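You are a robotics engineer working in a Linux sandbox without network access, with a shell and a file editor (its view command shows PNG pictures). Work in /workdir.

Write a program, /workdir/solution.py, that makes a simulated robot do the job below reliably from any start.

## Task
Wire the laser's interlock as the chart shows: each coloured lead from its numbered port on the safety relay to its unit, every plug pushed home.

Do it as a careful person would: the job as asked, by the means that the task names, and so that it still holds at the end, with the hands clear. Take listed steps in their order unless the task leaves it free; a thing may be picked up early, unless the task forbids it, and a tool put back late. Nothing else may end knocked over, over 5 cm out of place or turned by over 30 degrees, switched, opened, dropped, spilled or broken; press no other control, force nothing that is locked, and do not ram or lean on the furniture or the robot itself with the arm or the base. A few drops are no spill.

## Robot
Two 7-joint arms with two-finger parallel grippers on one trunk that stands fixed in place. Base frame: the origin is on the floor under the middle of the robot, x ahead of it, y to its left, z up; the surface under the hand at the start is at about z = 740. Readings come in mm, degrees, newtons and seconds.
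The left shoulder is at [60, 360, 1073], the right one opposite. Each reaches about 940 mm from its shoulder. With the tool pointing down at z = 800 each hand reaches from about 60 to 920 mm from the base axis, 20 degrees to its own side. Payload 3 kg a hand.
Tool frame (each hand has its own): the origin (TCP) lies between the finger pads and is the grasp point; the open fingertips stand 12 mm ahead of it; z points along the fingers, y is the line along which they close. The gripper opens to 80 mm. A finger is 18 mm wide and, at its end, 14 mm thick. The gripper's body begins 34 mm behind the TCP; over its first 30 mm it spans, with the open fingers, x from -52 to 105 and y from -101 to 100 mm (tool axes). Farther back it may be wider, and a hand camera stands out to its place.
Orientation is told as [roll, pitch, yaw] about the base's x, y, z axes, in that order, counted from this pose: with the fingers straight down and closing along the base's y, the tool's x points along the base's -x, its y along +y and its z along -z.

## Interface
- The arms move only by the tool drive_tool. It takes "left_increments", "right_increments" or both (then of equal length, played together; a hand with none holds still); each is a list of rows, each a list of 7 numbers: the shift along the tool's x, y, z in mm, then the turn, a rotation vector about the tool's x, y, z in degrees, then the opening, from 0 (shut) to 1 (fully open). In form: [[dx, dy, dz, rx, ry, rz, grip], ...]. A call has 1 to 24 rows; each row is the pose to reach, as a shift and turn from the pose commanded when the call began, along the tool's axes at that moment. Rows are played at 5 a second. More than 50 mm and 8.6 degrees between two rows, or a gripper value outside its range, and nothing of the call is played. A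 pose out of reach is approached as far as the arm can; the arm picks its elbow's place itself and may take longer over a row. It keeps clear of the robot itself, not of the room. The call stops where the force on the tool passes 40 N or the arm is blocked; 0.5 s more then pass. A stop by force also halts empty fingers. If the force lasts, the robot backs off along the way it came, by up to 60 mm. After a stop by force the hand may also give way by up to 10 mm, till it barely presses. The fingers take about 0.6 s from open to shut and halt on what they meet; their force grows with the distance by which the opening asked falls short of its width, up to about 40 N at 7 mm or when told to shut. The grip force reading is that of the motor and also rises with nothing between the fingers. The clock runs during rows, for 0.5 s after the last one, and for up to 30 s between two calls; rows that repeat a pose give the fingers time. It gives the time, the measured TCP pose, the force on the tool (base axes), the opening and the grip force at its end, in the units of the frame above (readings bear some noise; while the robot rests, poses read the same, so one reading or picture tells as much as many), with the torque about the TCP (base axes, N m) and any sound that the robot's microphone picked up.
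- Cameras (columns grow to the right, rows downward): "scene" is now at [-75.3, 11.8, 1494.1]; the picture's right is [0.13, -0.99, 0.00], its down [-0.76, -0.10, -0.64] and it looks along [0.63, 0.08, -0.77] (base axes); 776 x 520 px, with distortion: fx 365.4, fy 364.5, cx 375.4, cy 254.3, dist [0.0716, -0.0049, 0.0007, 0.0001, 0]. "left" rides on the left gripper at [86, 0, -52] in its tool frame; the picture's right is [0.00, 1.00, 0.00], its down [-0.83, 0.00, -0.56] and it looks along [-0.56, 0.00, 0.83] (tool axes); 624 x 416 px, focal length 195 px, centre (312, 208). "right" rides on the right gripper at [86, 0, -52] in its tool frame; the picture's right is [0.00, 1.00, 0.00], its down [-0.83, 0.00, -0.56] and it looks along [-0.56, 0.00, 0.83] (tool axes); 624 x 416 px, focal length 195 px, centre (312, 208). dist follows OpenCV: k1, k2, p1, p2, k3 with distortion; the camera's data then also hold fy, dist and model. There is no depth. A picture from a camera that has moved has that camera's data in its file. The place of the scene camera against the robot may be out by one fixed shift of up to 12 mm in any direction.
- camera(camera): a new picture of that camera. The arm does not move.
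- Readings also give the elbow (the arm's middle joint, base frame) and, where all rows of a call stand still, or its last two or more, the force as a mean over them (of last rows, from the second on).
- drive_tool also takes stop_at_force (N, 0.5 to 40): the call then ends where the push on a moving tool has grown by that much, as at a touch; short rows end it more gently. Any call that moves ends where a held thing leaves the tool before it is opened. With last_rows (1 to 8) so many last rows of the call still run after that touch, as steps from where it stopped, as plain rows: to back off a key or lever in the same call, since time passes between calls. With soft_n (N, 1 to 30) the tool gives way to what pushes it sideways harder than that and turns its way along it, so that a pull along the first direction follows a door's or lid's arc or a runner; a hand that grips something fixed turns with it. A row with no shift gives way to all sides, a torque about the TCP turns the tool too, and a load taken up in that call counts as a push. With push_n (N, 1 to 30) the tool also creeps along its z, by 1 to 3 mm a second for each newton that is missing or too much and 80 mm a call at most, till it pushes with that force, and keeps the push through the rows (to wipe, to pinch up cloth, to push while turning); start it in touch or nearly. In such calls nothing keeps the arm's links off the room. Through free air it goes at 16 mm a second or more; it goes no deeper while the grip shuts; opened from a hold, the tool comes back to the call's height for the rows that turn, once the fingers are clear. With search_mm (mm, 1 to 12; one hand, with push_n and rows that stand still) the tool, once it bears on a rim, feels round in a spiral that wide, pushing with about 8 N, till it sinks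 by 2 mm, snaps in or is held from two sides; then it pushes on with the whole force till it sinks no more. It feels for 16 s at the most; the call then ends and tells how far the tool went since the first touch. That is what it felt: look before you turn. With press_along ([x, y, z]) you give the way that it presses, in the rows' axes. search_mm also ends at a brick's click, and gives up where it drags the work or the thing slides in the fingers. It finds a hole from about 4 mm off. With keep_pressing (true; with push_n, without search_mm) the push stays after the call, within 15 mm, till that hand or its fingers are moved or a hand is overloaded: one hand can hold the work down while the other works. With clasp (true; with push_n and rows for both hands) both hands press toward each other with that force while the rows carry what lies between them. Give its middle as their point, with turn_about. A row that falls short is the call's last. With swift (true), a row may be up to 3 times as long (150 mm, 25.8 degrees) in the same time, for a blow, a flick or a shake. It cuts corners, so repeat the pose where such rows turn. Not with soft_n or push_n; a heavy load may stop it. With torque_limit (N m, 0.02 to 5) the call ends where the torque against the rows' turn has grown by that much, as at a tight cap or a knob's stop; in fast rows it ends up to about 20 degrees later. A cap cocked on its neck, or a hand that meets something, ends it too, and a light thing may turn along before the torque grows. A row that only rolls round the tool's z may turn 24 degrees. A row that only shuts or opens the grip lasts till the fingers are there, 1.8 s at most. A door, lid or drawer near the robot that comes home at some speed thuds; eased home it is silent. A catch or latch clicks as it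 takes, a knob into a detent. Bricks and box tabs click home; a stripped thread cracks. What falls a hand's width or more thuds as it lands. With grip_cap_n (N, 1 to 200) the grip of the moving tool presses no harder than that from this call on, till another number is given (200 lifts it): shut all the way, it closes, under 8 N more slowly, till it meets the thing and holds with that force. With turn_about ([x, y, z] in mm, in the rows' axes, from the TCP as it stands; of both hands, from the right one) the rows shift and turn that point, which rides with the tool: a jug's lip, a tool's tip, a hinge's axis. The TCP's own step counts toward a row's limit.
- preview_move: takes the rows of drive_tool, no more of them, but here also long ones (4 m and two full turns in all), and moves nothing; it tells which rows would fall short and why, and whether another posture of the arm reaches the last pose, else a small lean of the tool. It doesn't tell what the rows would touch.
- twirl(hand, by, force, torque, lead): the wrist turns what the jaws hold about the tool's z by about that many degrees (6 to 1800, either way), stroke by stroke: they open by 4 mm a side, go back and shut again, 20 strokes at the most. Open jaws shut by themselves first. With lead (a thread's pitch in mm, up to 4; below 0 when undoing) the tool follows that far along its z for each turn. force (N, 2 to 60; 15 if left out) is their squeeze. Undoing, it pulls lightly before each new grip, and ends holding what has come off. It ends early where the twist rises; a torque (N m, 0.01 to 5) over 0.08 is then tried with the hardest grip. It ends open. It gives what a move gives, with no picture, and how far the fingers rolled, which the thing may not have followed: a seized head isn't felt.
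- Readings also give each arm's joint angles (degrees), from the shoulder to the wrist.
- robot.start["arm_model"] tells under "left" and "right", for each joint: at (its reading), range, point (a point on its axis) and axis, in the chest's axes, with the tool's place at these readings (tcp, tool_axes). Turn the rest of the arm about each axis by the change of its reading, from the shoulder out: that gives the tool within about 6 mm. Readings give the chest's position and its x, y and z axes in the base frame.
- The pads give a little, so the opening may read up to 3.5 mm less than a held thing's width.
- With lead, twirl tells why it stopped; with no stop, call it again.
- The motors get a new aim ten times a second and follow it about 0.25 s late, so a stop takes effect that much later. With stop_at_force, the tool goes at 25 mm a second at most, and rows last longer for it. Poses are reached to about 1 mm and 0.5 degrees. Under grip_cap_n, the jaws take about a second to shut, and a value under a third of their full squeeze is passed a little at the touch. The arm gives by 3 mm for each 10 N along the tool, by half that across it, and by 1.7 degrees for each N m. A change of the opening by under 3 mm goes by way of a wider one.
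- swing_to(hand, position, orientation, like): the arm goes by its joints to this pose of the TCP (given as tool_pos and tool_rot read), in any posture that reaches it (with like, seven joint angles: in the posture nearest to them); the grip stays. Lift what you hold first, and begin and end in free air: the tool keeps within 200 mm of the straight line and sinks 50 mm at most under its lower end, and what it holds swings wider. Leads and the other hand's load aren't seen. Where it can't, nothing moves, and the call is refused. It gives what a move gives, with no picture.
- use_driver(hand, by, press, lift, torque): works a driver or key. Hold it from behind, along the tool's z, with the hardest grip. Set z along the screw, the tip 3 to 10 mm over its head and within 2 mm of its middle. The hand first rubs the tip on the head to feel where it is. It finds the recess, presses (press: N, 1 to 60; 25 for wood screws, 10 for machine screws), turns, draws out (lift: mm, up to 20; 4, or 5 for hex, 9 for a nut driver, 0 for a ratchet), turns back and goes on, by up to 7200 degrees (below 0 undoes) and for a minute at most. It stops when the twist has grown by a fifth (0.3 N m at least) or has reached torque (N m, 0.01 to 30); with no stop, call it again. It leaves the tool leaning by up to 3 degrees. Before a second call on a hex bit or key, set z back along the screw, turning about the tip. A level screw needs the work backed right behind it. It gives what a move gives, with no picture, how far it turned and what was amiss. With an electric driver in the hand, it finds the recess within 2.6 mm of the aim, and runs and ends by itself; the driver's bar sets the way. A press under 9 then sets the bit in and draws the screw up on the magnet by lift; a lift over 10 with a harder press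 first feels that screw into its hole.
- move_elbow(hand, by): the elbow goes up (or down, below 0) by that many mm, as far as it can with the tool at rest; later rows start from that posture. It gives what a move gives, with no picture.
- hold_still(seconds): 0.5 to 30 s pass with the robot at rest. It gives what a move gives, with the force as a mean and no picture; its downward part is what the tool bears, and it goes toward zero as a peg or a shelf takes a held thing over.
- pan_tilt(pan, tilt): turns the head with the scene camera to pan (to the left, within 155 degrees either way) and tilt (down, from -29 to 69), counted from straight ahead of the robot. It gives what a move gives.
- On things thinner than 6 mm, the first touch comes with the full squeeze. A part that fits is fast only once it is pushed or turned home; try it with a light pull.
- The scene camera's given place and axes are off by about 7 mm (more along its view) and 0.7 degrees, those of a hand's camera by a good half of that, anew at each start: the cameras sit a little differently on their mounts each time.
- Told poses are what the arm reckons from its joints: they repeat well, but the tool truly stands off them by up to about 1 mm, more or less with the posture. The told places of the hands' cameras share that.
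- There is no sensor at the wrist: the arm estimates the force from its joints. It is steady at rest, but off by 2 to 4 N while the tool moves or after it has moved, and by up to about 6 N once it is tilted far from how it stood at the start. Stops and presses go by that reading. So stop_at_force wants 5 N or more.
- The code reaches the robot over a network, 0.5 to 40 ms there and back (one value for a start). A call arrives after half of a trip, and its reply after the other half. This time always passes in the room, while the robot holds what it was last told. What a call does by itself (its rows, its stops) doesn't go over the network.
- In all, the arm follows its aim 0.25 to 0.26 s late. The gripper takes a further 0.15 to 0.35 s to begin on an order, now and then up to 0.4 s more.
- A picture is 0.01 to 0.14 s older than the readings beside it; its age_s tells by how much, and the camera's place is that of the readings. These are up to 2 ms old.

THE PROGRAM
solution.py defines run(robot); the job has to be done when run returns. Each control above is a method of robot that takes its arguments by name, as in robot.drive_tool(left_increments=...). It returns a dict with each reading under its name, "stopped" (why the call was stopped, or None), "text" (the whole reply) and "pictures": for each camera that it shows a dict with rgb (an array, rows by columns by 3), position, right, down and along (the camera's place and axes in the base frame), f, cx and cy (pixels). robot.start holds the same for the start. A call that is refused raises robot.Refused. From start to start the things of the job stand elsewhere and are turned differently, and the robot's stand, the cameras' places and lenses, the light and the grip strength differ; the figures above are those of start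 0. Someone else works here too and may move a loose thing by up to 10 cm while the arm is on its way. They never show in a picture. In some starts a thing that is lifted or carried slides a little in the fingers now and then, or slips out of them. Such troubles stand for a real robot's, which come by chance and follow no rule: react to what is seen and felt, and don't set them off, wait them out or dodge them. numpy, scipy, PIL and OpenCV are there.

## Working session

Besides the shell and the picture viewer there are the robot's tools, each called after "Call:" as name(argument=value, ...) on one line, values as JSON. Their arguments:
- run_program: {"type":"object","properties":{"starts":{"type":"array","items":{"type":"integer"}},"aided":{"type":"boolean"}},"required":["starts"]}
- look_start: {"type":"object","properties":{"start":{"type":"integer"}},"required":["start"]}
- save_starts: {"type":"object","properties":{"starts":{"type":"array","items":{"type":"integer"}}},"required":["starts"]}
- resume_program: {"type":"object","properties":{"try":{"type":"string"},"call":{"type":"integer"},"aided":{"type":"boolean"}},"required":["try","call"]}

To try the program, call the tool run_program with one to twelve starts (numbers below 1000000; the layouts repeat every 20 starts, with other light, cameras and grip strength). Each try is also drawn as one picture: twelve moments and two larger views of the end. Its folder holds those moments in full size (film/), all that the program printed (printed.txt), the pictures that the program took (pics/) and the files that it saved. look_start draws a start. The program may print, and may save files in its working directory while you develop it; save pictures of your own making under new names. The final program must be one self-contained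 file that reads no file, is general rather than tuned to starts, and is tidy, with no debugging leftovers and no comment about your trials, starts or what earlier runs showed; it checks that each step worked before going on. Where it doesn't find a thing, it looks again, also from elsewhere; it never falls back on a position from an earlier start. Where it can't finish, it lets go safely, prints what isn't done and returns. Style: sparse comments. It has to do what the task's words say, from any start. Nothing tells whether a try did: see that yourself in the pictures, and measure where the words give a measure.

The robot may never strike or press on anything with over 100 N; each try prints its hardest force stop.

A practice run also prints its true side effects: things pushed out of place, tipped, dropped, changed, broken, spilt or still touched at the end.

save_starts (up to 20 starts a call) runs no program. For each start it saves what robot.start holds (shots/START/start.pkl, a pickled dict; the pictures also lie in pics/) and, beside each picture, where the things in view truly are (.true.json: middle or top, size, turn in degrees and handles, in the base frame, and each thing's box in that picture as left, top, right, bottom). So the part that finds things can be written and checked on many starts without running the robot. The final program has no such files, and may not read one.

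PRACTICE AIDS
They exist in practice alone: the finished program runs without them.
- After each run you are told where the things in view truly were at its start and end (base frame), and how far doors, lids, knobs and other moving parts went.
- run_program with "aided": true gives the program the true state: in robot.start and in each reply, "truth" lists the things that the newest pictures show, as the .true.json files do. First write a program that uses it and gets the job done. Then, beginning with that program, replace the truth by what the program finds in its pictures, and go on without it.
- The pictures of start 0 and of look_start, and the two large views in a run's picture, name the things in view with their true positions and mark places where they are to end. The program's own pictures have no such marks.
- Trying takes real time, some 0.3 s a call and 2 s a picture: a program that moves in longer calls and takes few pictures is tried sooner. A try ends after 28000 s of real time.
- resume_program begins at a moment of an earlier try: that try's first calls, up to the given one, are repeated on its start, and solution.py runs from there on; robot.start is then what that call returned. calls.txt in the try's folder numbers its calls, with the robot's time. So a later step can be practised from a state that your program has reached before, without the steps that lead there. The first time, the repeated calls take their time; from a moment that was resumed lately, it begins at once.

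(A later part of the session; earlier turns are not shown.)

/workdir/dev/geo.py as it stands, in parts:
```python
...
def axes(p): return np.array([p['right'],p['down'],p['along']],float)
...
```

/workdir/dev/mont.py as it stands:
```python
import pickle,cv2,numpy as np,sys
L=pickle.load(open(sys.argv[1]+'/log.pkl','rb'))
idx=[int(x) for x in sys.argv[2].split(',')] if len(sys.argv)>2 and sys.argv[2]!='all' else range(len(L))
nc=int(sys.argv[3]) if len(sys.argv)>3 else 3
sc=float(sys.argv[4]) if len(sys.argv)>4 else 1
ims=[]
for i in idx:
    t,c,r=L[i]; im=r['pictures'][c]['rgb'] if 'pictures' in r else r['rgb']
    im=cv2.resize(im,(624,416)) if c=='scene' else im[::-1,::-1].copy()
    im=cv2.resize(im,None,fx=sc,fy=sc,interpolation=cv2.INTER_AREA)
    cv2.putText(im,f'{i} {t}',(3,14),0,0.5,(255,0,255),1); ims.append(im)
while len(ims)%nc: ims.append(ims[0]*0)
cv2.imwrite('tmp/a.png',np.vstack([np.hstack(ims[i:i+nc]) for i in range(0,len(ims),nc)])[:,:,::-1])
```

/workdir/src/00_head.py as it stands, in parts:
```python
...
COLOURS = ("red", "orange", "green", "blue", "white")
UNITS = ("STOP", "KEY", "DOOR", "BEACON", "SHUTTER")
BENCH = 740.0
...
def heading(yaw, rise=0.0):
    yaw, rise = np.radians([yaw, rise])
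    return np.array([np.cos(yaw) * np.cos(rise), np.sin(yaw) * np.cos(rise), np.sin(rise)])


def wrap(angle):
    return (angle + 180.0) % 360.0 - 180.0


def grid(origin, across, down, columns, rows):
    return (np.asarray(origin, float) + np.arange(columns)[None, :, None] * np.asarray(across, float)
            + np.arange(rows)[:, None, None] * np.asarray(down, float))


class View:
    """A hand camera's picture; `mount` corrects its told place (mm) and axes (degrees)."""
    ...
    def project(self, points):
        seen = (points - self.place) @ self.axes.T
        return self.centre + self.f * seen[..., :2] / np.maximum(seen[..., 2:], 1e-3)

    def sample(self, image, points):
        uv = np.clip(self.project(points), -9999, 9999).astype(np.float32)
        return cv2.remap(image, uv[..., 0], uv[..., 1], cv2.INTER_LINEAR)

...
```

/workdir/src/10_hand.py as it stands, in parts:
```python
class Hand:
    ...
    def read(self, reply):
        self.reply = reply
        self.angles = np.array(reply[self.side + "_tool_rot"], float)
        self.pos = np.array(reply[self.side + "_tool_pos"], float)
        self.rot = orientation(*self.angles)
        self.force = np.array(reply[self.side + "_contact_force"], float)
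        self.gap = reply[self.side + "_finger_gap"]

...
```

View /workdir/tmp/a.png

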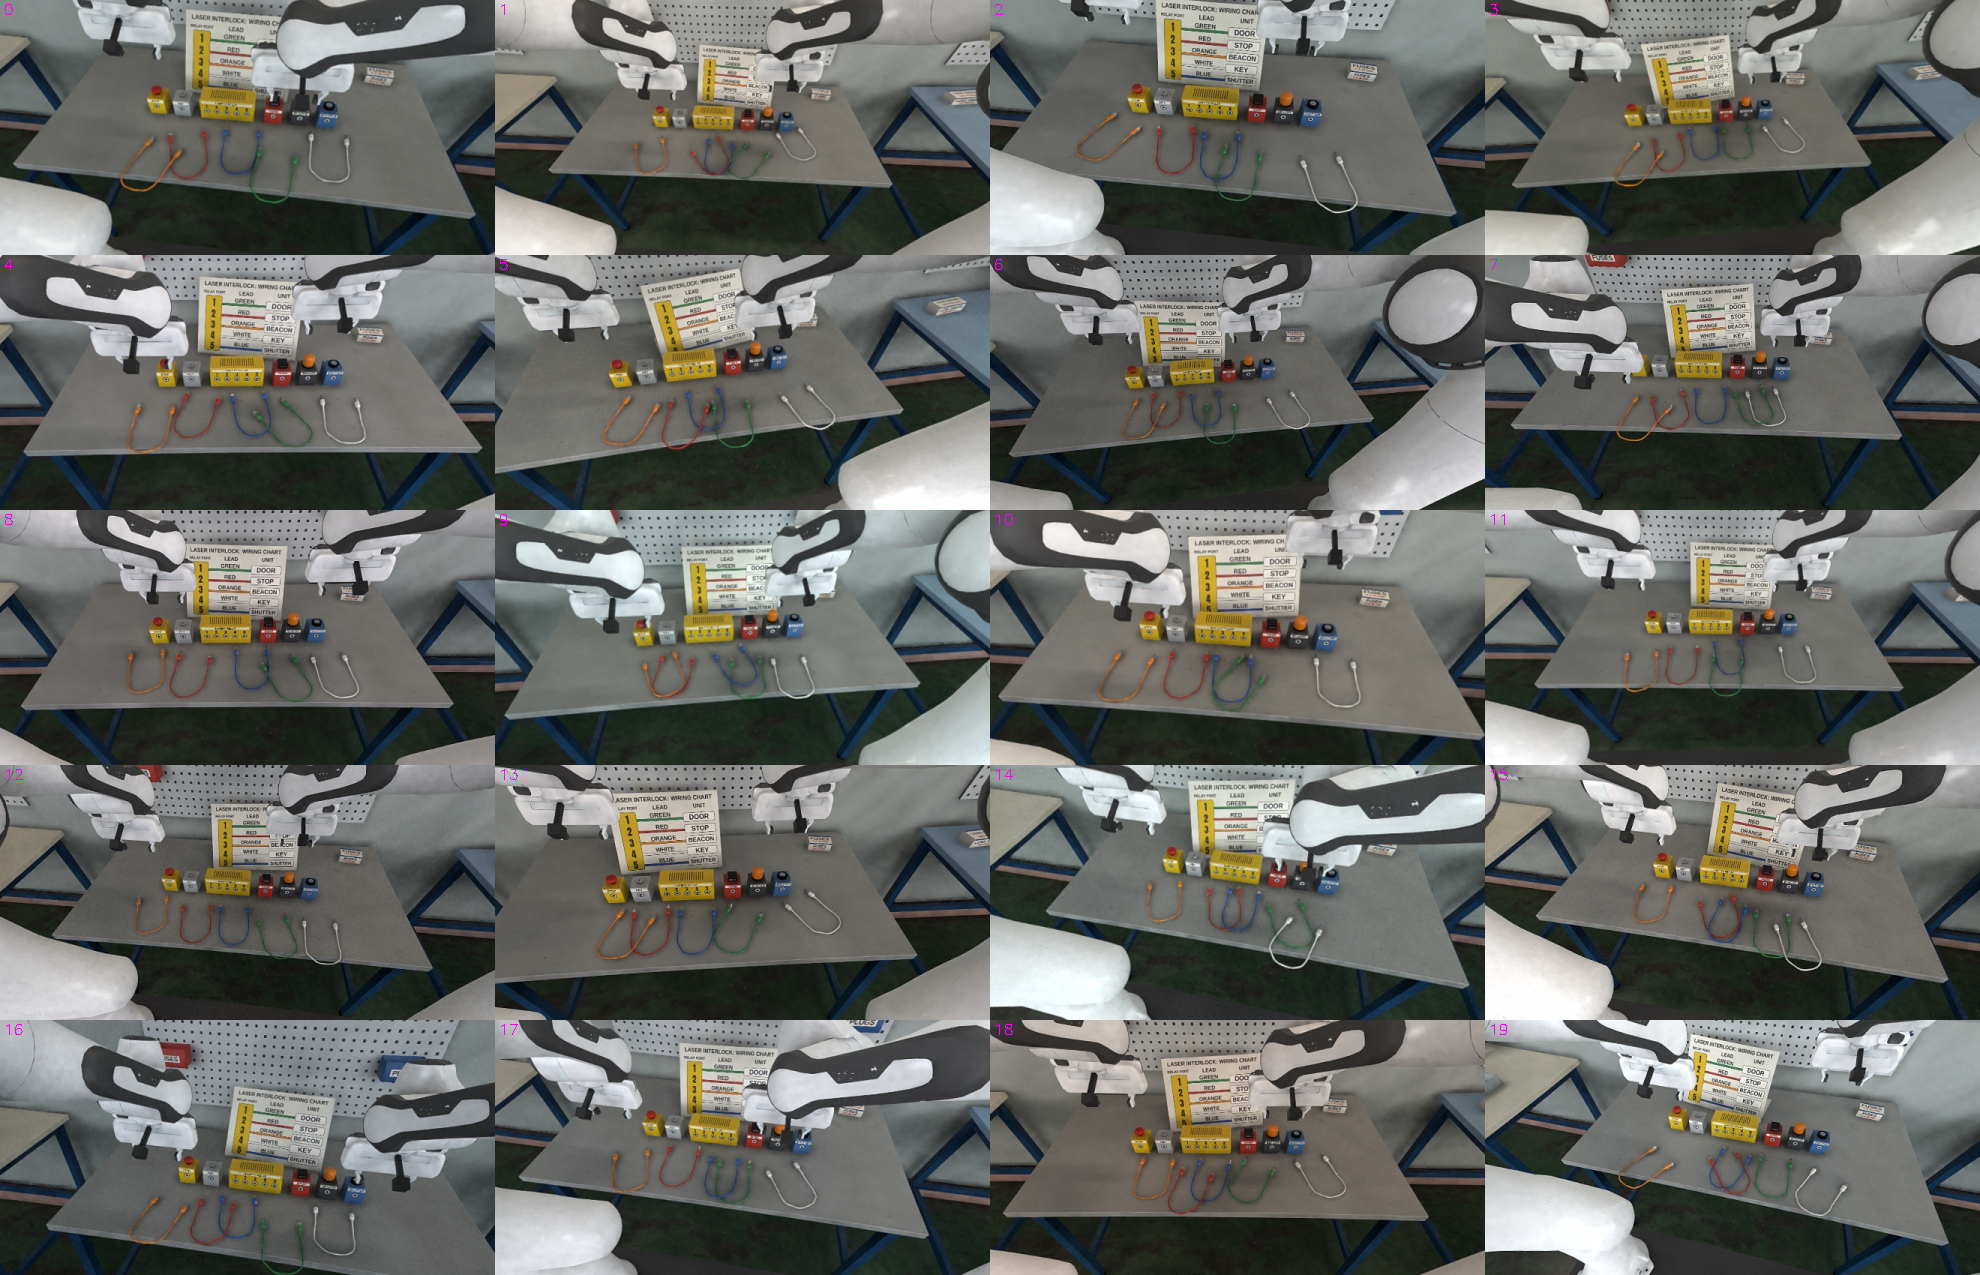

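```bash
cd /workdir && python3 - <<'E'
import json,pickle,numpy as np
for s in range(20):
    T=json.load(open(f'shots/{s}/pics/000_scene.true.json'))['things']
    if s==0: print(sorted(set(t['name'] for t in T)))
    print(s,end=' ')
    for c in ('orange','red','blue','green','white'):
        P=sorted([t for t in T if t['name']==c+' plug'],key=lambda t:-t['centre'][1])
        print(c[0],' '.join('%d,%d,%d'%(*p['centre'][:2],p['centre'][2]-740) for p in P),'a%d'%(P[0]['yaw']+90) if P else '',end=' | ')
    print()
E
python3 - <<'E'
import pickle
L=pickle.load(open('/workdir/runs/006_start5/log.pkl','rb'))
print([(i,l[0],l[1][0]) for i,l in enumerate(L) if l[1]!='scene'])
E
```

```text
['blue lead', 'blue plug', 'green lead', 'green plug', 'orange lead', 'orange plug', 'red lead', 'red plug', 'white lead', 'white plug']
0 o 499,397,7 460,284,7 a-19 | r 527,331,7 561,216,7 a16 | b 580,142,7 589,23,7 a4 | g 502,11,7 485,-107,7 a-8 | w 593,-165,7 586,-285,7 a-3 | 
1 o 603,492,7 648,380,7 a22 | r 573,224,7 676,115,7 a34 | b 657,162,7 633,46,7 a1 | g 635,-20,8 581,-118,7 a-32 | w 712,-176,7 754,-289,7 a21 | 
2 o 558,504,7 502,398,7 a-28 | r 510,316,7 531,198,7 a10 | b 514,154,7 519,34,7 a2 | g 454,73,7 439,-45,7 a-7 | w 427,-186,7 457,-302,7 a14 | 
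3 o 558,331,7 507,222,7 a-25 | r 587,264,7 613,147,7 a12 | b 640,102,7 654,-17,7 a7 | g 637,-55,7 637,-175,7 a0 | w 630,-252,7 673,-364,7 a21 | 
4 o 625,344,7 621,224,7 a-2 | r 690,182,7 664,65,7 a-12 | b 676,13,7 692,-106,7 a7 | g 590,-73,8 652,-177,7 a32 | w 655,-311,7 643,-431,7 a-6 | 
5 o 618,239,7 562,133,7 a-28 | r 573,81,7 528,-47,8 a-14 | b 609,18,7 615,-102,7 a3 | g 535,-72,7 522,-197,7 a-1 | w 529,-338,7 564,-452,7 a17 | 
6 o 603,298,7 571,181,7 a-14 | r 636,229,7 636,109,7 a0 | b 617,58,7 623,-62,7 a3 | g 541,-9,7 525,-128,7 a-8 | w 549,-287,7 578,-403,7 a14 | 
7 o 649,386,7 593,245,8 a-12 | r 654,321,7 692,205,7 a17 | b 708,148,7 718,28,7 a5 | g 692,-15,7 725,-130,7 a15 | w 695,-67,7 718,-185,7 a11 | 
8 o 621,410,7 640,291,7 a9 | r 617,223,7 602,104,7 a-7 | b 644,4,7 641,-116,7 a-2 | g 564,-99,7 602,-217,7 a20 | w 600,-289,7 609,-409,7 a4 | 
9 o 625,247,7 677,138,7 a17 | r 665,185,7 636,67,7 a-11 | b 655,-20,7 694,-134,7 a19 | g 614,-86,7 621,-195,7 a-8 | w 606,-247,7 605,-367,7 a-1 | 
10 o 601,450,7 589,331,7 a-6 | r 625,266,7 624,146,7 a0 | b 627,111,7 621,-9,7 a-1 | g 624,28,7 539,-48,7 a-31 | w 640,-232,7 635,-352,7 a-2 | 
11 o 544,396,7 566,278,7 a11 | r 587,223,7 590,103,7 a1 | b 632,27,7 644,-93,7 a7 | g 542,30,7 531,-92,8 a-3 | w 599,-267,7 600,-387,7 a0 | 
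12 o 559,532,7 588,416,7 a14 | r 540,328,7 559,210,7 a9 | b 552,164,7 562,44,7 a5 | g 495,-3,7 525,-119,7 a14 | w 509,-188,7 507,-308,7 a-1 | 
13 o 587,333,7 549,220,7 a-20 | r 580,286,7 592,166,7 a2 | b 582,120,7 575,0,7 a-3 | g 589,-58,7 536,-166,7 a-26 | w 586,-277,7 647,-380,7 a31 | 
14 o 549,473,7 585,358,7 a17 | r 567,232,7 593,115,7 a15 | b 590,151,7 582,36,7 a-1 | g 527,-11,7 567,-125,7 a15 | w 488,-88,8 457,-190,7 a-29 | 
15 o 620,474,7 631,355,7 a6 | r 573,216,7 630,96,7 a21 | b 600,138,7 576,38,7 a-10 | g 559,-5,7 559,-125,7 a1 | w 511,-82,7 541,-180,7 a19 | 
16 o 674,445,7 650,327,7 a-12 | r 698,279,7 696,158,7 a0 | b 729,207,7 741,88,7 a6 | g 627,46,7 637,-74,7 a5 | w 732,-132,7 724,-252,7 a-4 | 
17 o 505,558,7 544,445,7 a19 | r 580,365,7 581,245,7 a0 | b 557,187,7 564,76,7 a2 | g 541,149,7 547,29,7 a5 | w 519,-44,7 577,-149,7 a29 | 
18 o 646,347,7 640,227,7 a-3 | r 593,183,7 564,67,7 a-14 | b 643,121,7 622,3,7 a-10 | g 643,-57,7 590,-165,7 a-26 | w 633,-267,7 668,-382,7 a17 | 
19 o 496,466,7 433,364,7 a-32 | r 496,205,7 556,110,7 a35 | b 567,173,7 547,55,8 a-10 | g 562,8,7 558,-112,7 a-2 | w 547,-204,7 491,-310,7 a-28 | 
[(0, 'chart', 'r'), (1, 'cal', 'r'), (2, 'cal', 'r'), (3, 'cal', 'r'), (4, 'cal', 'r'), (5, 'cal', 'l'), (6, 'cal', 'l'), (7, 'cal', 'l'), (8, 'cal', 'l'), (10, 'green', 'l'), (11, 'pre', 'l'), (12, 'after', 'l'), (15, 'red', 'l'), (16, 'pre', 'l'), (17, 'after', 'l'), (19, 'red', 'l'), (20, 'pre', 'l'), (21, 'after', 'l'), (23, 'orange', 'l'), (24, 'pre', 'l'), (25, 'after', 'l'), (28, 'white', 'r'), (29, 'pre', 'r'), (30, 'after', 'r'), (32, 'white', 'l'), (33, 'pre', 'l'), (34, 'after', 'l'), (36, 'blue', 'r'), (37, 'pre', 'r'), (38, 'after', 'r'), (40, 'blue', 'r'), (41, 'pre', 'r'), (42, 'after', 'r'), (44, 'end', 'r')]
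```

```bash
cd /workdir && python3 dev/mont.py runs/006_start5 10,11,12,28,29,44 3 1
```

```text
(no output)
```

View /workdir/tmp/a.png

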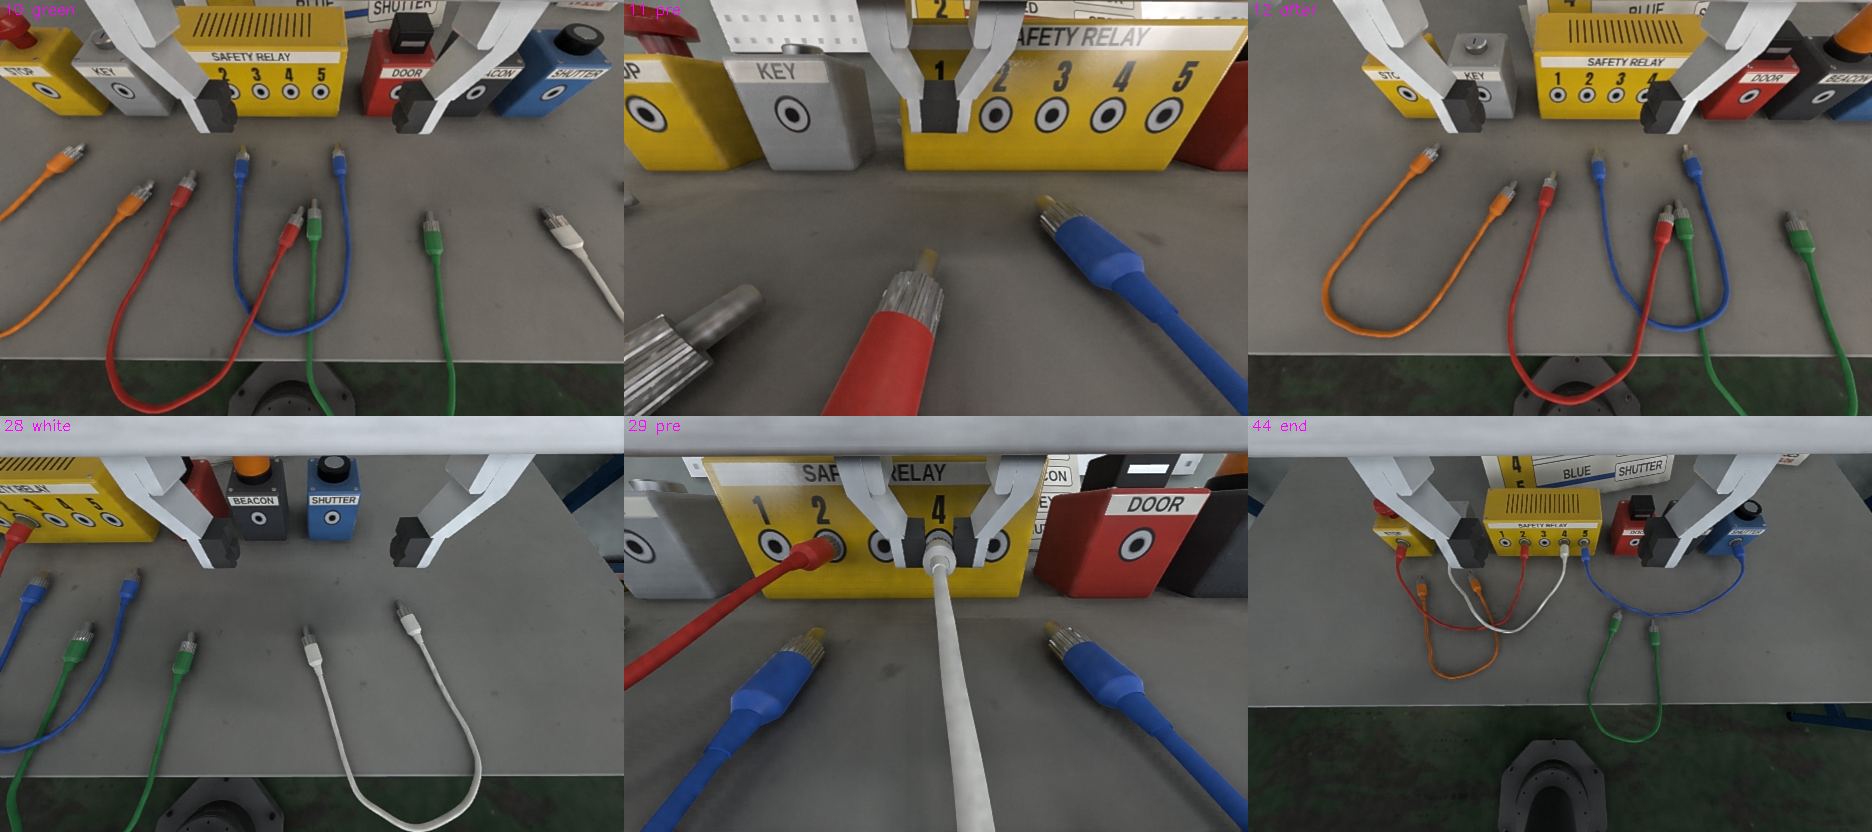

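```bash
cd /workdir && cat > dev/off.py <<'E'
import pickle,glob,os,sys,time
for f in sorted(glob.glob('/workdir/src/*.py')): exec(open(f).read())
np.set_printoptions(precision=1,suppress=True,linewidth=200)
def tplugs(truth):
    return [(t['name'].split()[0],np.array(t['centre'],float),wrap(t['yaw']+90),t['tilt']) for t in truth if t['name'].endswith('plug')]
E
python3 - <<'E'
exec(open('dev/off.py').read())
# colours from start pictures of hands
import json
rows={c:[] for c in COLOURS}
for s in range(20):
    st=pickle.load(open(f'shots/{s}/start.pkl','rb'))
    for side in ('left','right'):
        v=View(st['pictures'][side],np.zeros(6))
        T=tplugs(json.load(open(f'shots/{s}/pics/000_{side}.true.json'))['things'])
        if not T: continue
        tab=np.median(np.concatenate([v.sample(v.rgb,grid(p-[30,30,7],[0,3,0],[3,0,0],20,20)).reshape(-1,3) for c,p,a,t in T]),0)
        if s<20 and side=='left': print(s,tab,end=';')
        for c,p,a,t in T:
            patch=v.sample(v.rgb,grid(p-[14,14,-5],[0,1,0],[1,0,0],28,28)).reshape(-1,3)/tab
            if patch.min()<=0: continue
            k=patch.min(1) if c=='white' else patch.max(1)-patch.min(1)
            rows[c].append(np.median(patch[np.argsort(-k)[:40]],0))
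np.set_printoptions(precision=2)
print()
for c in COLOURS: print(c,len(rows[c]),np.percentile(rows[c],[10,50,90],axis=0).tolist().__repr__()[:0],np.percentile(rows[c],[10,50,90],axis=0).ravel())
L=pickle.load(open('runs/005_start5/log.pkl','rb')); print([(l[0],l[1],list(l[2].keys())[:9]) for l in L][:3],len(L))
print([(i,l[0],l[1],np.round(l[2]['pictures'][l[1]]['position']),np.round(l[2]['pictures'][l[1]]['along'],2)) for i,l in enumerate(L)])
E
```

```text
0 [87.  85.4 79.9];1 [86.7 87.2 84.6];2 [70.1 66.3 60.8];3 [79.9 75.8 71.2];4 [88.  81.4 74.9];5 [81.8 73.4 66. ];6 [71.6 66.1 59.9];7 [142.3 131.5 123.6];8 [70.3 66.9 62.1];9 [98.7 92.1 84.5];10 [94.7 88.  79. ];11 [89.6 86.  79.4];12 [70.9 68.4 63.8];13 [68.7 65.8 61.7];14 [90.3 90.9 85. ];15 [79.8 75.2 67.3];16 [96.9 95.  90.3];17 [88.2 85.1 79. ];18 [85.5 82.8 78. ];19 [83.2 80.7 75.6];
red 79  [1.53 0.51 0.46 1.68 0.61 0.57 1.86 0.7  0.66]
orange 65  [1.81 1.1  0.38 2.06 1.23 0.53 2.32 1.43 0.7 ]
green 78  [0.47 1.03 0.67 0.57 1.2  0.82 0.69 1.38 0.94]
blue 80  [0.44 0.75 1.43 0.54 0.86 1.65 0.66 1.03 1.87]
white 63  [1.96 2.   2.06 2.19 2.28 2.37 2.41 2.51 2.59]
[('scene', 'scene', ['stopped', 'text', 'taken', 'truth', 'pictures']), ('chart', 'left', ['stopped', 'text', 'taken', 'truth', 'pictures']), ('cal', 'left', ['stopped', 'text', 'taken', 'truth', 'pictures', 'pose'])] 17
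[(0, 'scene', 'scene', array([ -75.,  -16., 1496.]), array([ 0.64, -0.12, -0.76])), (1, 'chart', 'left', array([ 557.,   66., 1031.]), array([ 0.86,  0.  , -0.51])), (2, 'cal', 'left', array([520., 114., 971.]), array([ 0.56, -0.  , -0.83])), (3, 'cal', 'left', array([555., -14., 871.]), array([ 0.71,  0.49, -0.51])), (4, 'cal', 'left', array([555., 242., 871.]), array([ 0.7 , -0.49, -0.51])), (5, 'cal', 'left', array([549., 114., 846.]), array([ 0.98, -0.  , -0.19])), (6, 'cal', 'left', array([547., 115., 851.]), array([ 0.86,  0.  , -0.51])), (7, 'cal', 'left', array([493., 245., 958.]), array([ 0.38, -0.  , -0.92])), (8, 'cal', 'left', array([493., 114., 958.]), array([ 0.38,  0.  , -0.92])), (9, 'chart', 'right', array([ 556.,  -57., 1031.]), array([ 0.86,  0.  , -0.51])), (10, 'cal', 'right', array([ 520., -165.,  971.]), array([ 0.56, -0.  , -0.83])), (11, 'cal', 'right', array([ 555., -293.,  871.]), array([ 0.7 ,  0.49, -0.51])), (12, 'cal', 'right', array([554., -38., 871.]), array([ 0.7 , -0.49, -0.51])), (13, 'cal', 'right', array([ 549., -166.,  846.]), array([ 0.98,  0.  , -0.19])), (14, 'cal', 'right', array([ 546., -167.,  850.]), array([ 0.86,  0.  , -0.51])), (15, 'cal', 'right', array([ 493., -296.,  959.]), array([ 0.38,  0.  , -0.92])), (16, 'cal', 'right', array([ 492., -166.,  958.]), array([ 0.38,  0.  , -0.92]))]
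```

```bash
cd /workdir && cat > src/30_leads.py <<'E'


def ramp(value, low, high):
    return np.clip((value - low) / (high - low), 0.0, 1.0)


def tints(rgb, bench):
    """How far each pixel has each lead's colour; `bench` marks pixels that mostly show the bench."""
    grey = rgb.mean(2)
    level = np.median(rgb[bench & (grey > 0.55 * np.percentile(grey[bench], 80))], 0)
    rgb = cv2.GaussianBlur(rgb / level.astype(np.float32), (0, 0), 0.5)
    red, green, blue = cv2.split(rgb)
    strength, hue = cv2.cartToPolar(red - (green + blue) / 2, (green - blue) * 0.866, angleInDegrees=True)
    coarse = np.where(bench, rgb.mean(2), 1.0)[4::8, 4::8]
    light = cv2.resize(np.clip(ndimage.median_filter(coarse, 9), 0.8, 1.5), grey.shape[::-1])
    maps = {name: ramp(strength / light, 0.12 * full, 0.6 * full) * (abs(wrap(hue - middle)) < spread)
            for name, (middle, spread, full) in HUES.items()}
    maps["white"] = ramp(rgb.min(2) / light, 1.15, 1.75) * (strength < 0.35 * light)
    maps = {name: image.astype(np.float32) for name, image in maps.items()}
    return maps, (rgb.mean(2) / light).astype(np.float32)


def plug_outline(place, rays, pose, blur):
    """Soft picture, over unit rays from `place`, of a plug's coloured part; pose is x, y, z, yaw, rise."""
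    axis = -heading(pose[3], pose[4])
    offset = place - pose[:3] + GRIP_BACK * axis
    ray_along, start = rays @ axis, offset @ axis
    flat, aside = rays - ray_along[:, None] * axis, offset - start * axis
    sine = np.linalg.norm(flat, axis=1) + 1e-9
    reach = -(flat @ aside) / sine ** 2
    miss = np.linalg.norm(aside + reach[:, None] * flat, axis=1)
    station, slope = start + reach * ray_along, ray_along / sine
    outside = np.full(len(rays), 99.0)
    for first, last, radius in PLUG_STEPS:
        beyond = abs(station - np.clip(station, first, last))
        edge = np.maximum(miss - radius, (beyond - abs(slope) * np.sqrt(np.maximum(radius ** 2 - miss ** 2, 0))) * sine)
        outside = np.minimum(outside, np.where(beyond > 0, edge, miss - radius))
    entry = station - slope * np.sqrt(np.maximum(BODY_RADIUS ** 2 - miss ** 2, 0))
    outside = np.maximum(outside, (PLUG_STEPS[0][0] - entry) * sine)
    return 0.5 - 0.5 * np.tanh(outside / blur), miss, station


def fit_plug(views, colour, pose, free, blurs=(2.5, 1.2)):
    """Adjusts the `free` entries of a plug's pose to the views; also gives the match, 1 at best."""
    pose = np.array(pose, float)
    for blur in blurs:
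        patches = []
        for view in views:
            u, v = view.project(pose[:3])
            half = 48 * view.f / max((pose[:3] - view.place) @ view.axes[2], 30.0) * 1.3
            skip = int(half / 45) + 1
            box = np.s_[max(int(v - half), 0):max(int(v + half), 0):skip, max(int(u - half), 0):max(int(u + half), 0):skip]
            rays, own = view.unit_rays[box].reshape(-1, 3), view.tints[colour][box].ravel()
            hidden = sum(view.tints[other][box].ravel() for other in HUES if other != colour) > 0.5
            _, miss, station = plug_outline(view.place, rays, pose, blur)
            keep = (miss < 9 + 2 * blur) & (station > 10) & (station < 55) & ~hidden & view.open[box].ravel()
            patches.append((view.place, rays[keep], own[keep]))
        seen = np.concatenate([own for _, _, own in patches])
        if seen.sum() < 25:
            return pose, 0.0

        def drawn(values):
            pose[free] = values
            return np.concatenate([plug_outline(place, rays, pose, blur)[0] for place, rays, _ in patches])

        best = least_squares(lambda values: drawn(values) - seen, pose[free], x_scale=np.array([1, 1, 1, 4, 4.0])[free],
                             xtol=1e-5, ftol=1e-4, max_nfev=25).x
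        model = drawn(best)
    return pose, float(np.corrcoef(model, seen)[0, 1]) if model.std() > 0.05 else 0.0
E
python3 - <<'E'
import re
s=open('/workdir/src/00_head.py').read()
s=s.replace('''UNITS = (''','''HUES = {"red": (-5, 19, 1.1), "orange": (28, 14, 1.3), "green": (143, 32, 0.55), "blue": (224, 25, 1.0)}
UNITS = (''')
s=s.replace('''UP = np''','''BODY_RADIUS = 7.3
GRIP_BACK = 33.5
PLUG_STEPS = ((22.0, 40.5, BODY_RADIUS), (40.0, 42.5, 6.3), (42.0, 44.5, 5.1), (44.0, 60.0, 3.8))
UP = np''')
open('/workdir/src/00_head.py','w').write(s)
E
cat > dev/t_fit.py <<'E'
exec(open('dev/off.py').read())
def prep(v,face):
    r=v.rays(); v.unit_rays=r/np.linalg.norm(r,axis=2,keepdims=True)
    hit=v.place+r*((BENCH-v.place[2])/np.minimum(r[...,2:],-1e-3))
    v.open=(hit[...,0]<face-2)&(np.indices(v.grey.shape)[0]<262)
    v.tints,v.shade=tints(v.rgb,v.open&(hit[...,0]>face-240)&(abs(hit[...,1]-v.place[1])<300))
    return v
if __name__=='__main__':
  tiles=[];err=[]
  for s in (1,4,5,7,10,16):
    L=pickle.load(open(f'runs/005_start{s}/log.pkl','rb')); cal=pickle.load(open(f'runs/005_start{s}/cal.pkl','rb'))
    p=cal[0] if isinstance(cal,tuple) else cal['p'] if isinstance(cal,dict) else cal
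    face=p[12]
    for k,(i,j) in enumerate(((7,8),(15,16))):
        V=[prep(View(L[n][2]['pictures'][L[n][1]],p[6*k:6*k+6]),face) for n in (i,j)]
        for c,P,a,t in tplugs(L[i][2]['truth']):
            if max(abs(P[1]-v.place[1]) for v in V)>190: continue
            g=P-5*heading(a); g[2]+=0.3*(g[2]==747)
            t0=time.time(); q,m=fit_plug(V,c,[g[0]+2,g[1]-2,747.3,a+8,0],[0,1,2,3,4]); dt=time.time()-t0
            d=q[:3]-g; e=[d@heading(a),d@heading(a+90),d[2],q[3]-a,q[4],m]; err.append((c,e))
            if c=='white' or m<0.9: print(s,c,np.array(e[:5]),round(m,2),t,round(dt,2))
            if len(tiles)<24 and (c=='white' or len(tiles)%3):
                v=V[0];u,w=v.project(q[:3]).astype(int); b=np.s_[max(w-36,0):max(w-36,0)+72,max(u-30,0):max(u-30,0)+60]
                mod=plug_outline(v.place,v.unit_rays[b].reshape(-1,3),q,1.2)[0].reshape(72,60)
                tiles.append(np.hstack([v.rgb[b]*1.3,np.dstack([v.tints[c][b],mod,mod*0])*255]))
  for c in COLOURS:
    e=np.array([x for k,x in err if k==c]); np.set_printoptions(precision=2); print(c,len(e),e.mean(0),e.std(0))
  cv2.imwrite('tmp/a.png',cv2.resize(np.vstack([np.hstack(tiles[i:i+6]) for i in range(0,len(tiles)-5,6)]).clip(0,255).astype(np.uint8)[...,::-1],None,fx=2.5,fy=2.5,interpolation=cv2.INTER_NEAREST))
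E
python3 -c "
import pickle;c=pickle.load(open('/workdir/runs/005_start1/cal.pkl','rb'));print(type(c),c)" | head -20; python3 dev/t_fit.py
```

```text
<class 'numpy.ndarray'> [ 3.11960831e+00  1.57752755e+00 -2.74443187e+00 -2.28994951e-01
  2.96510045e-02  3.19060246e-01  9.22504409e-01 -2.57804322e+00
 -4.76196651e+00 -4.33006382e-01 -1.90704022e-01  1.61557987e-01
  7.43703973e+02 -1.16801450e+00  7.79797757e+02  4.09584910e+02
  3.14665526e+02  2.18716618e+02  1.81698602e+02  1.44681974e+02
  1.07713119e+02  7.07670269e+01 -2.51972606e+01 -1.20134483e+02
 -2.15125425e+02  2.28297326e-02  5.27600619e-01  1.68389001e-01
 -3.46019851e-01 -2.29469787e-02 -5.21089951e-02 -6.43036129e-03
  2.47459167e-01  1.18248400e-01 -6.47970454e-02 -3.18132529e-02
 -9.76671943e-02  9.53896728e-02 -1.82283251e-02 -5.63043114e-02
 -6.68622666e-02 -5.90793814e-01  1.30234154e-01  2.54522842e-01
  5.56865424e-02  7.32633355e-03 -1.89336046e-01 -1.66371635e-01
 -1.74349687e-01  1.15112166e-01 -8.66267197e-02  7.79974128e-02
 -1.40897823e-01  1.48111889e-01  1.64352494e-01 -4.42562493e-03
  1.12588246e-01  8.52224780e-02  1.39617529e-01  3.24101817e-01
 -1.51982181e-01 -1.86853434e-01 -2.24371727e-01 -1.89292398e-01
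  3.09686976e-01 -8.22976668e-01  2.33786273e-02  5.22012109e-02
  1.08744659e-01  2.37330286e-02  6.38226620e-03  9.41069986e-03
 -8.52808266e-02]
1 white [-3.4  0.3  3.4 -0.6  8. ] 0.93 90 0.03
4 white [-2.5 -0.2  1.1  0.7  1. ] 0.91 90 0.03
5 white [-1.1  0.6  0.   0.7  1.3] 0.92 90 0.02
7 white [-3.1 -0.   0.9 -0.   2. ] 0.98 90 0.03
7 white [-2.9 -0.1  0.7 -2.1 -0.8] 0.95 90 0.02
10 white [-0.5 -0.8  0.3 -4.4 -1.9] 0.94 90 0.03
16 white [-2.1 -0.3  1.4  1.1 -0. ] 0.97 90 0.02
16 white [-2.2 -0.3  0.9 -3.7 -7.1] 0.91 90 0.03
red 10 [-2.33  0.11  0.48 -0.44  0.36  0.98] [0.6  0.47 0.28 0.62 1.66 0.  ]
orange 8 [-2.19 -0.15  0.44 -0.28 -0.02  0.98] [1.02 0.69 0.24 0.39 1.45 0.01]
green 8 [-2.47 -0.31  0.32  0.42 -0.56  0.97] [0.79 0.92 0.45 0.81 2.63 0.01]
blue 2 [-3.47 -0.47  0.53 -1.5   1.14  0.98] [0.09 0.01 0.15 0.57 1.97 0.  ]
white 8 [-2.23 -0.11  1.09 -1.04  0.31  0.94] [0.92 0.41 0.97 1.96 3.94 0.02]
```

View /workdir/tmp/a.png

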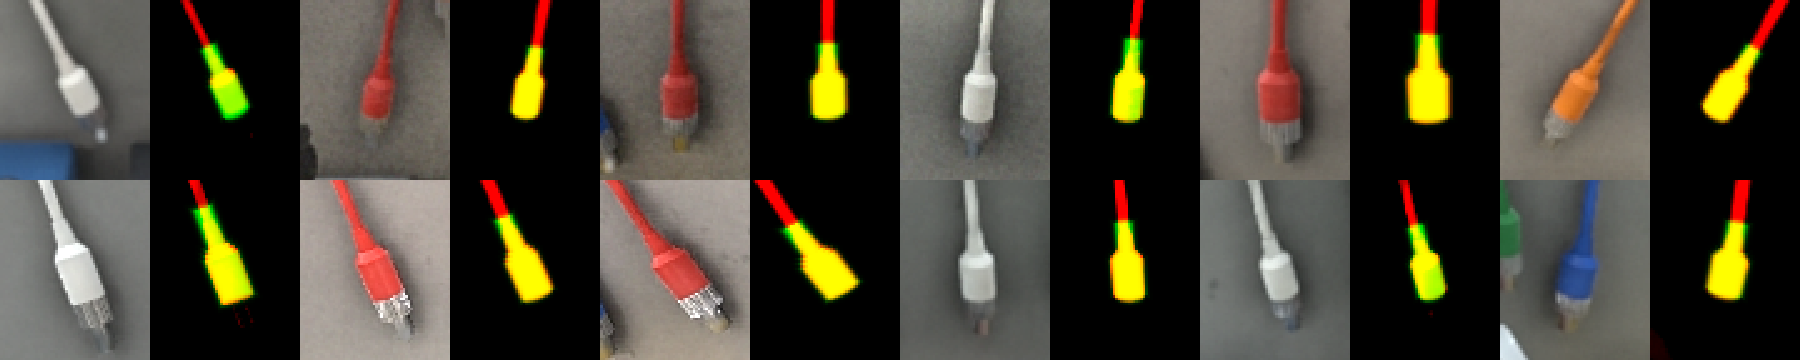

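```bash
cd /workdir && python3 - <<'E'
s=open('/workdir/src/00_head.py').read()
s=s.replace("((22.0, 40.5, BODY_RADIUS), (40.0, 42.5, 6.3), (42.0, 44.5, 5.1), (44.0, 60.0, 3.8))","((24.2, 42.5, BODY_RADIUS), (42.0, 44.5, 6.3), (44.0, 46.5, 5.1), (46.0, 60.0, 3.7))")
open('/workdir/src/00_head.py','w').write(s)
s=open('/workdir/src/30_leads.py').read()
s=s.replace('''    maps["white"] = ramp(rgb.min(2) / light, 1.15, 1.75) * (strength < 0.35 * light)
''','''    pale = rgb.min(2) / light * (strength < 0.35 * light)
    peak = ndimage.maximum_filter(cv2.GaussianBlur(pale, (0, 0), 1.5), 21)
    maps["white"] = ramp(pale, 1.12, np.maximum(0.4 + 0.62 * peak, 1.4))
''')
open('/workdir/src/30_leads.py','w').write(s)
E
python3 dev/t_fit.py | tail -5
cat > dev/t_held.py <<'E'
exec(open('dev/off.py').read())
tiles=[]
for s in (0,5,16):
    L=pickle.load(open(f'runs/006_start{s}/log.pkl','rb'))
    for tag,side,r in L:
        if tag in COLOURS: c=tag
        if tag!='pre': continue
        v=View(r['pictures'][side],r['mount']); pos,ang,gap=r['hand']
        if gap<12: continue
        ray=v.rays(); v.unit_rays=ray/np.linalg.norm(ray,axis=2,keepdims=True)
        row=np.indices(v.grey.shape)[0]
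        v.tints,v.shade=tints(v.rgb,row<200)
        # between pads
        lat=v.place[1]+ray[...,1]*(pos[0]-v.place[0])/ray[...,0]-pos[1]
        v.open=abs(lat)<8.5
        T=[t for t in tplugs(r['truth']) if t[0]==c and np.linalg.norm(t[1]-pos)<25]
        if not T: continue
        _,P,a,t=T[0]; g=P-5*heading(a)
        q,m=fit_plug([v],c,[*(pos-[0,0,9]),0,0],[1,2,4],blurs=(1.5,0.6))
        q2,m2=fit_plug([v],c,[*(pos-[0,0,9]),0,0],[0,1,2,4],blurs=(1.5,0.6))
        print(s,c,'true',g-pos,t,'fit',q[:3]-pos,round(q[4],1),round(m,3),'| 4dof',q2[:3]-pos,round(q2[4],1),round(m2,3),'cam',v.place-pos)
        u,w=v.project(pos-[0,0,9]).astype(int); b=np.s_[w-40:w+32,u-30:u+30]
        mod=plug_outline(v.place,v.unit_rays[b].reshape(-1,3),q,0.6)[0].reshape(72,60)
        tiles.append(np.hstack([v.rgb[b]*1.3,np.dstack([v.tints[c][b],mod,mod*0])*255])[::-1])
while len(tiles)%6: tiles.append(tiles[0]*0)
cv2.imwrite('tmp/a.png',cv2.resize(np.vstack([np.hstack(tiles[i:i+6]) for i in range(0,len(tiles),6)]).clip(0,255).astype(np.uint8)[...,::-1],None,fx=2.5,fy=2.5,interpolation=cv2.INTER_NEAREST))
E
python3 dev/t_held.py
```

```text
red 10 [-0.2   0.07  0.41 -0.31  0.03  0.98] [0.66 0.47 0.42 0.87 1.9  0.  ]
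orange 8 [-0.15 -0.19  0.49  0.09 -0.88  0.97] [1.   0.66 0.29 0.78 1.69 0.01]
green 8 [-0.53 -0.32  0.36  0.52 -0.13  0.97] [1.09 0.94 0.52 1.04 3.52 0.01]
blue 2 [-1.4  -0.31  0.88 -0.47  1.41  0.98] [0.09 0.25 0.4  1.12 0.98 0.  ]
white 8 [-0.33 -0.02  1.01 -0.73 -0.29  0.95] [1.05 0.36 0.9  1.28 3.18 0.03]
0 green true [-0.4 -0.2 -8.2] 91 fit [ 0.  -1.1 -7.7] -1.7 0.996 | 4dof [-4.7 -1.1 -7.6] -1.3 0.995 cam [-94.3   2.    8.1]
0 green true [ 0.6  0.1 -8.7] 90 fit [ 0.  -0.4 -8.8] -5.1 0.997 | 4dof [-1.3 -0.3 -8.7] -5.4 0.985 cam [-99.7   1.2   9.1]
0 red true [-0.2 -0.2 -8.3] 90 fit [ 0.  -1.1 -9.1] -7.4 0.992 | 4dof [-11.6  -1.3  -7.8] -1.1 0.995 cam [-94.6   2.4   8.5]
0 red true [-1.1  0.2 -8.5] 91 fit [ 0.  -0.9 -8.4] -4.2 0.0 | 4dof [ 8.9 -0.7 -9.5] -3.4 0.987 cam [-94.3   2.2   8.6]
0 orange true [ -1.4  -0.5 -11.9] 90 fit [  0.   -1.2 -10.3] -6.3 0.988 | 4dof [-60.2  -1.2  -2.3] -7.4 0.969 cam [-94.3   2.1   8.9]
0 orange true [ 0.5 -0.3 -8.6] 90 fit [ 0.  -1.4 -8.6] 5.4 0.965 | 4dof [ 4.8 -1.3 -5.2] 71.0 0.951 cam [-94.6   2.5   8.3]
0 white true [ 0.3  0.4 -9.1] 90 fit [ 0.  -0.5 -8.9] -2.2 0.962 | 4dof [ 7.8 -0.6 -9.1] -3.2 0.975 cam [-99.7   1.7   9. ]
0 white true [ 0.3  0.1 -7.9] 90 fit [ 0.  -0.9 -8.1] -5.2 0.0 | 4dof [ 5.8 -0.9 -8. ] -3.6 0.891 cam [-94.3   2.5   8.3]
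5 red true [ 0.2 -0.2 -7.9] 91 fit [ 0.   1.  -7.3] -2.1 0.999 | 4dof [-3.   0.8 -7.3] -1.0 0.994 cam [-98.7   2.8   4.9]
5 red true [ 1.7  0.6 -9.6] 89 fit [ 0.   1.  -8.1] -2.9 0.996 | 4dof [-4.1  1.  -8. ] -3.7 1.0 cam [-98.6   2.6   5.9]
5 white true [ 0.5  0.8 -9.3] 90 fit [ 0.   0.8 -8.8] -7.1 0.91 | 4dof [ 8.   0.6 -9.5] -6.2 0.906 cam [-98.1   1.8  12.5]
5 white true [ 0.  0. -9.] 90 fit [ 0.   0.9 -7.8] -2.7 0.964 | 4dof [-16.2   0.9  -7.1] -0.1 0.907 cam [-99.    2.5   5.5]
5 blue true [ 0.1 -0.1 -7.1] 91 fit [ 0.   0.2 -9.3] 24.0 0.892 | 4dof [ 0.4  0.3 -6.2] -4.2 0.999 cam [-98.4   2.1  12.4]
5 blue true [-0.4  0.1 -8.3] 83 fit [ 0.   0.6 -6. ] -4.7 0.99 | 4dof [-11.6   0.8  -5. ] -5.2 0.995 cam [-98.4   2.6  12.7]
16 green true [ 0.  -1.1 -7.8] 90 fit [ 0.  -1.2 -7. ] -0.8 0.975 | 4dof [-15.2  -2.5  -5.8] -5.2 0.0 cam [-98.5  -3.3  10.4]
16 green true [ 0.4 -0.8 -9.2] 90 fit [ 0.  -0.4 -8.6] -6.3 0.999 | 4dof [-1.8 -0.4 -8.3] -5.3 0.999 cam [-107.    -0.4   14.7]
16 red true [ 0.1 -1.1 -7.4] 90 fit [ 0.  -1.3 -7. ] -2.5 0.983 | 4dof [-12.2  -1.5  -6. ] -3.8 0.996 cam [-98.   -3.6  10.7]
16 red true [ -0.6  -1.  -12.4] 87 fit [  0.   -1.6 -11.4] -7.1 0.998 | 4dof [ -9.7  -1.6 -10.2] -6.0 0.996 cam [-98.4  -3.4  10.4]
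16 orange true [-1.8 -0.6 -9.8] 80 fit [ 0.  -1.3 -7.8] -4.4 0.996 | 4dof [-10.8  -2.   -6.4] -5.4 0.0 cam [-98.4  -4.   10.7]
16 white true [ 0.8 -0.7 -8.3] 90 fit [ 0.  -0.5 -8. ] -4.3 0.957 | 4dof [-1.6 -0.4 -8.6] -7.7 0.958 cam [-106.9   -0.1   15. ]
16 white true [ 0.2 -0.8 -7.8] 90 fit [ 0.  -1.6 -8.2] -4.0 0.962 | 4dof [-4.4 -1.6 -8.3] -7.5 0.954 cam [-98.   -3.5  10.9]
```

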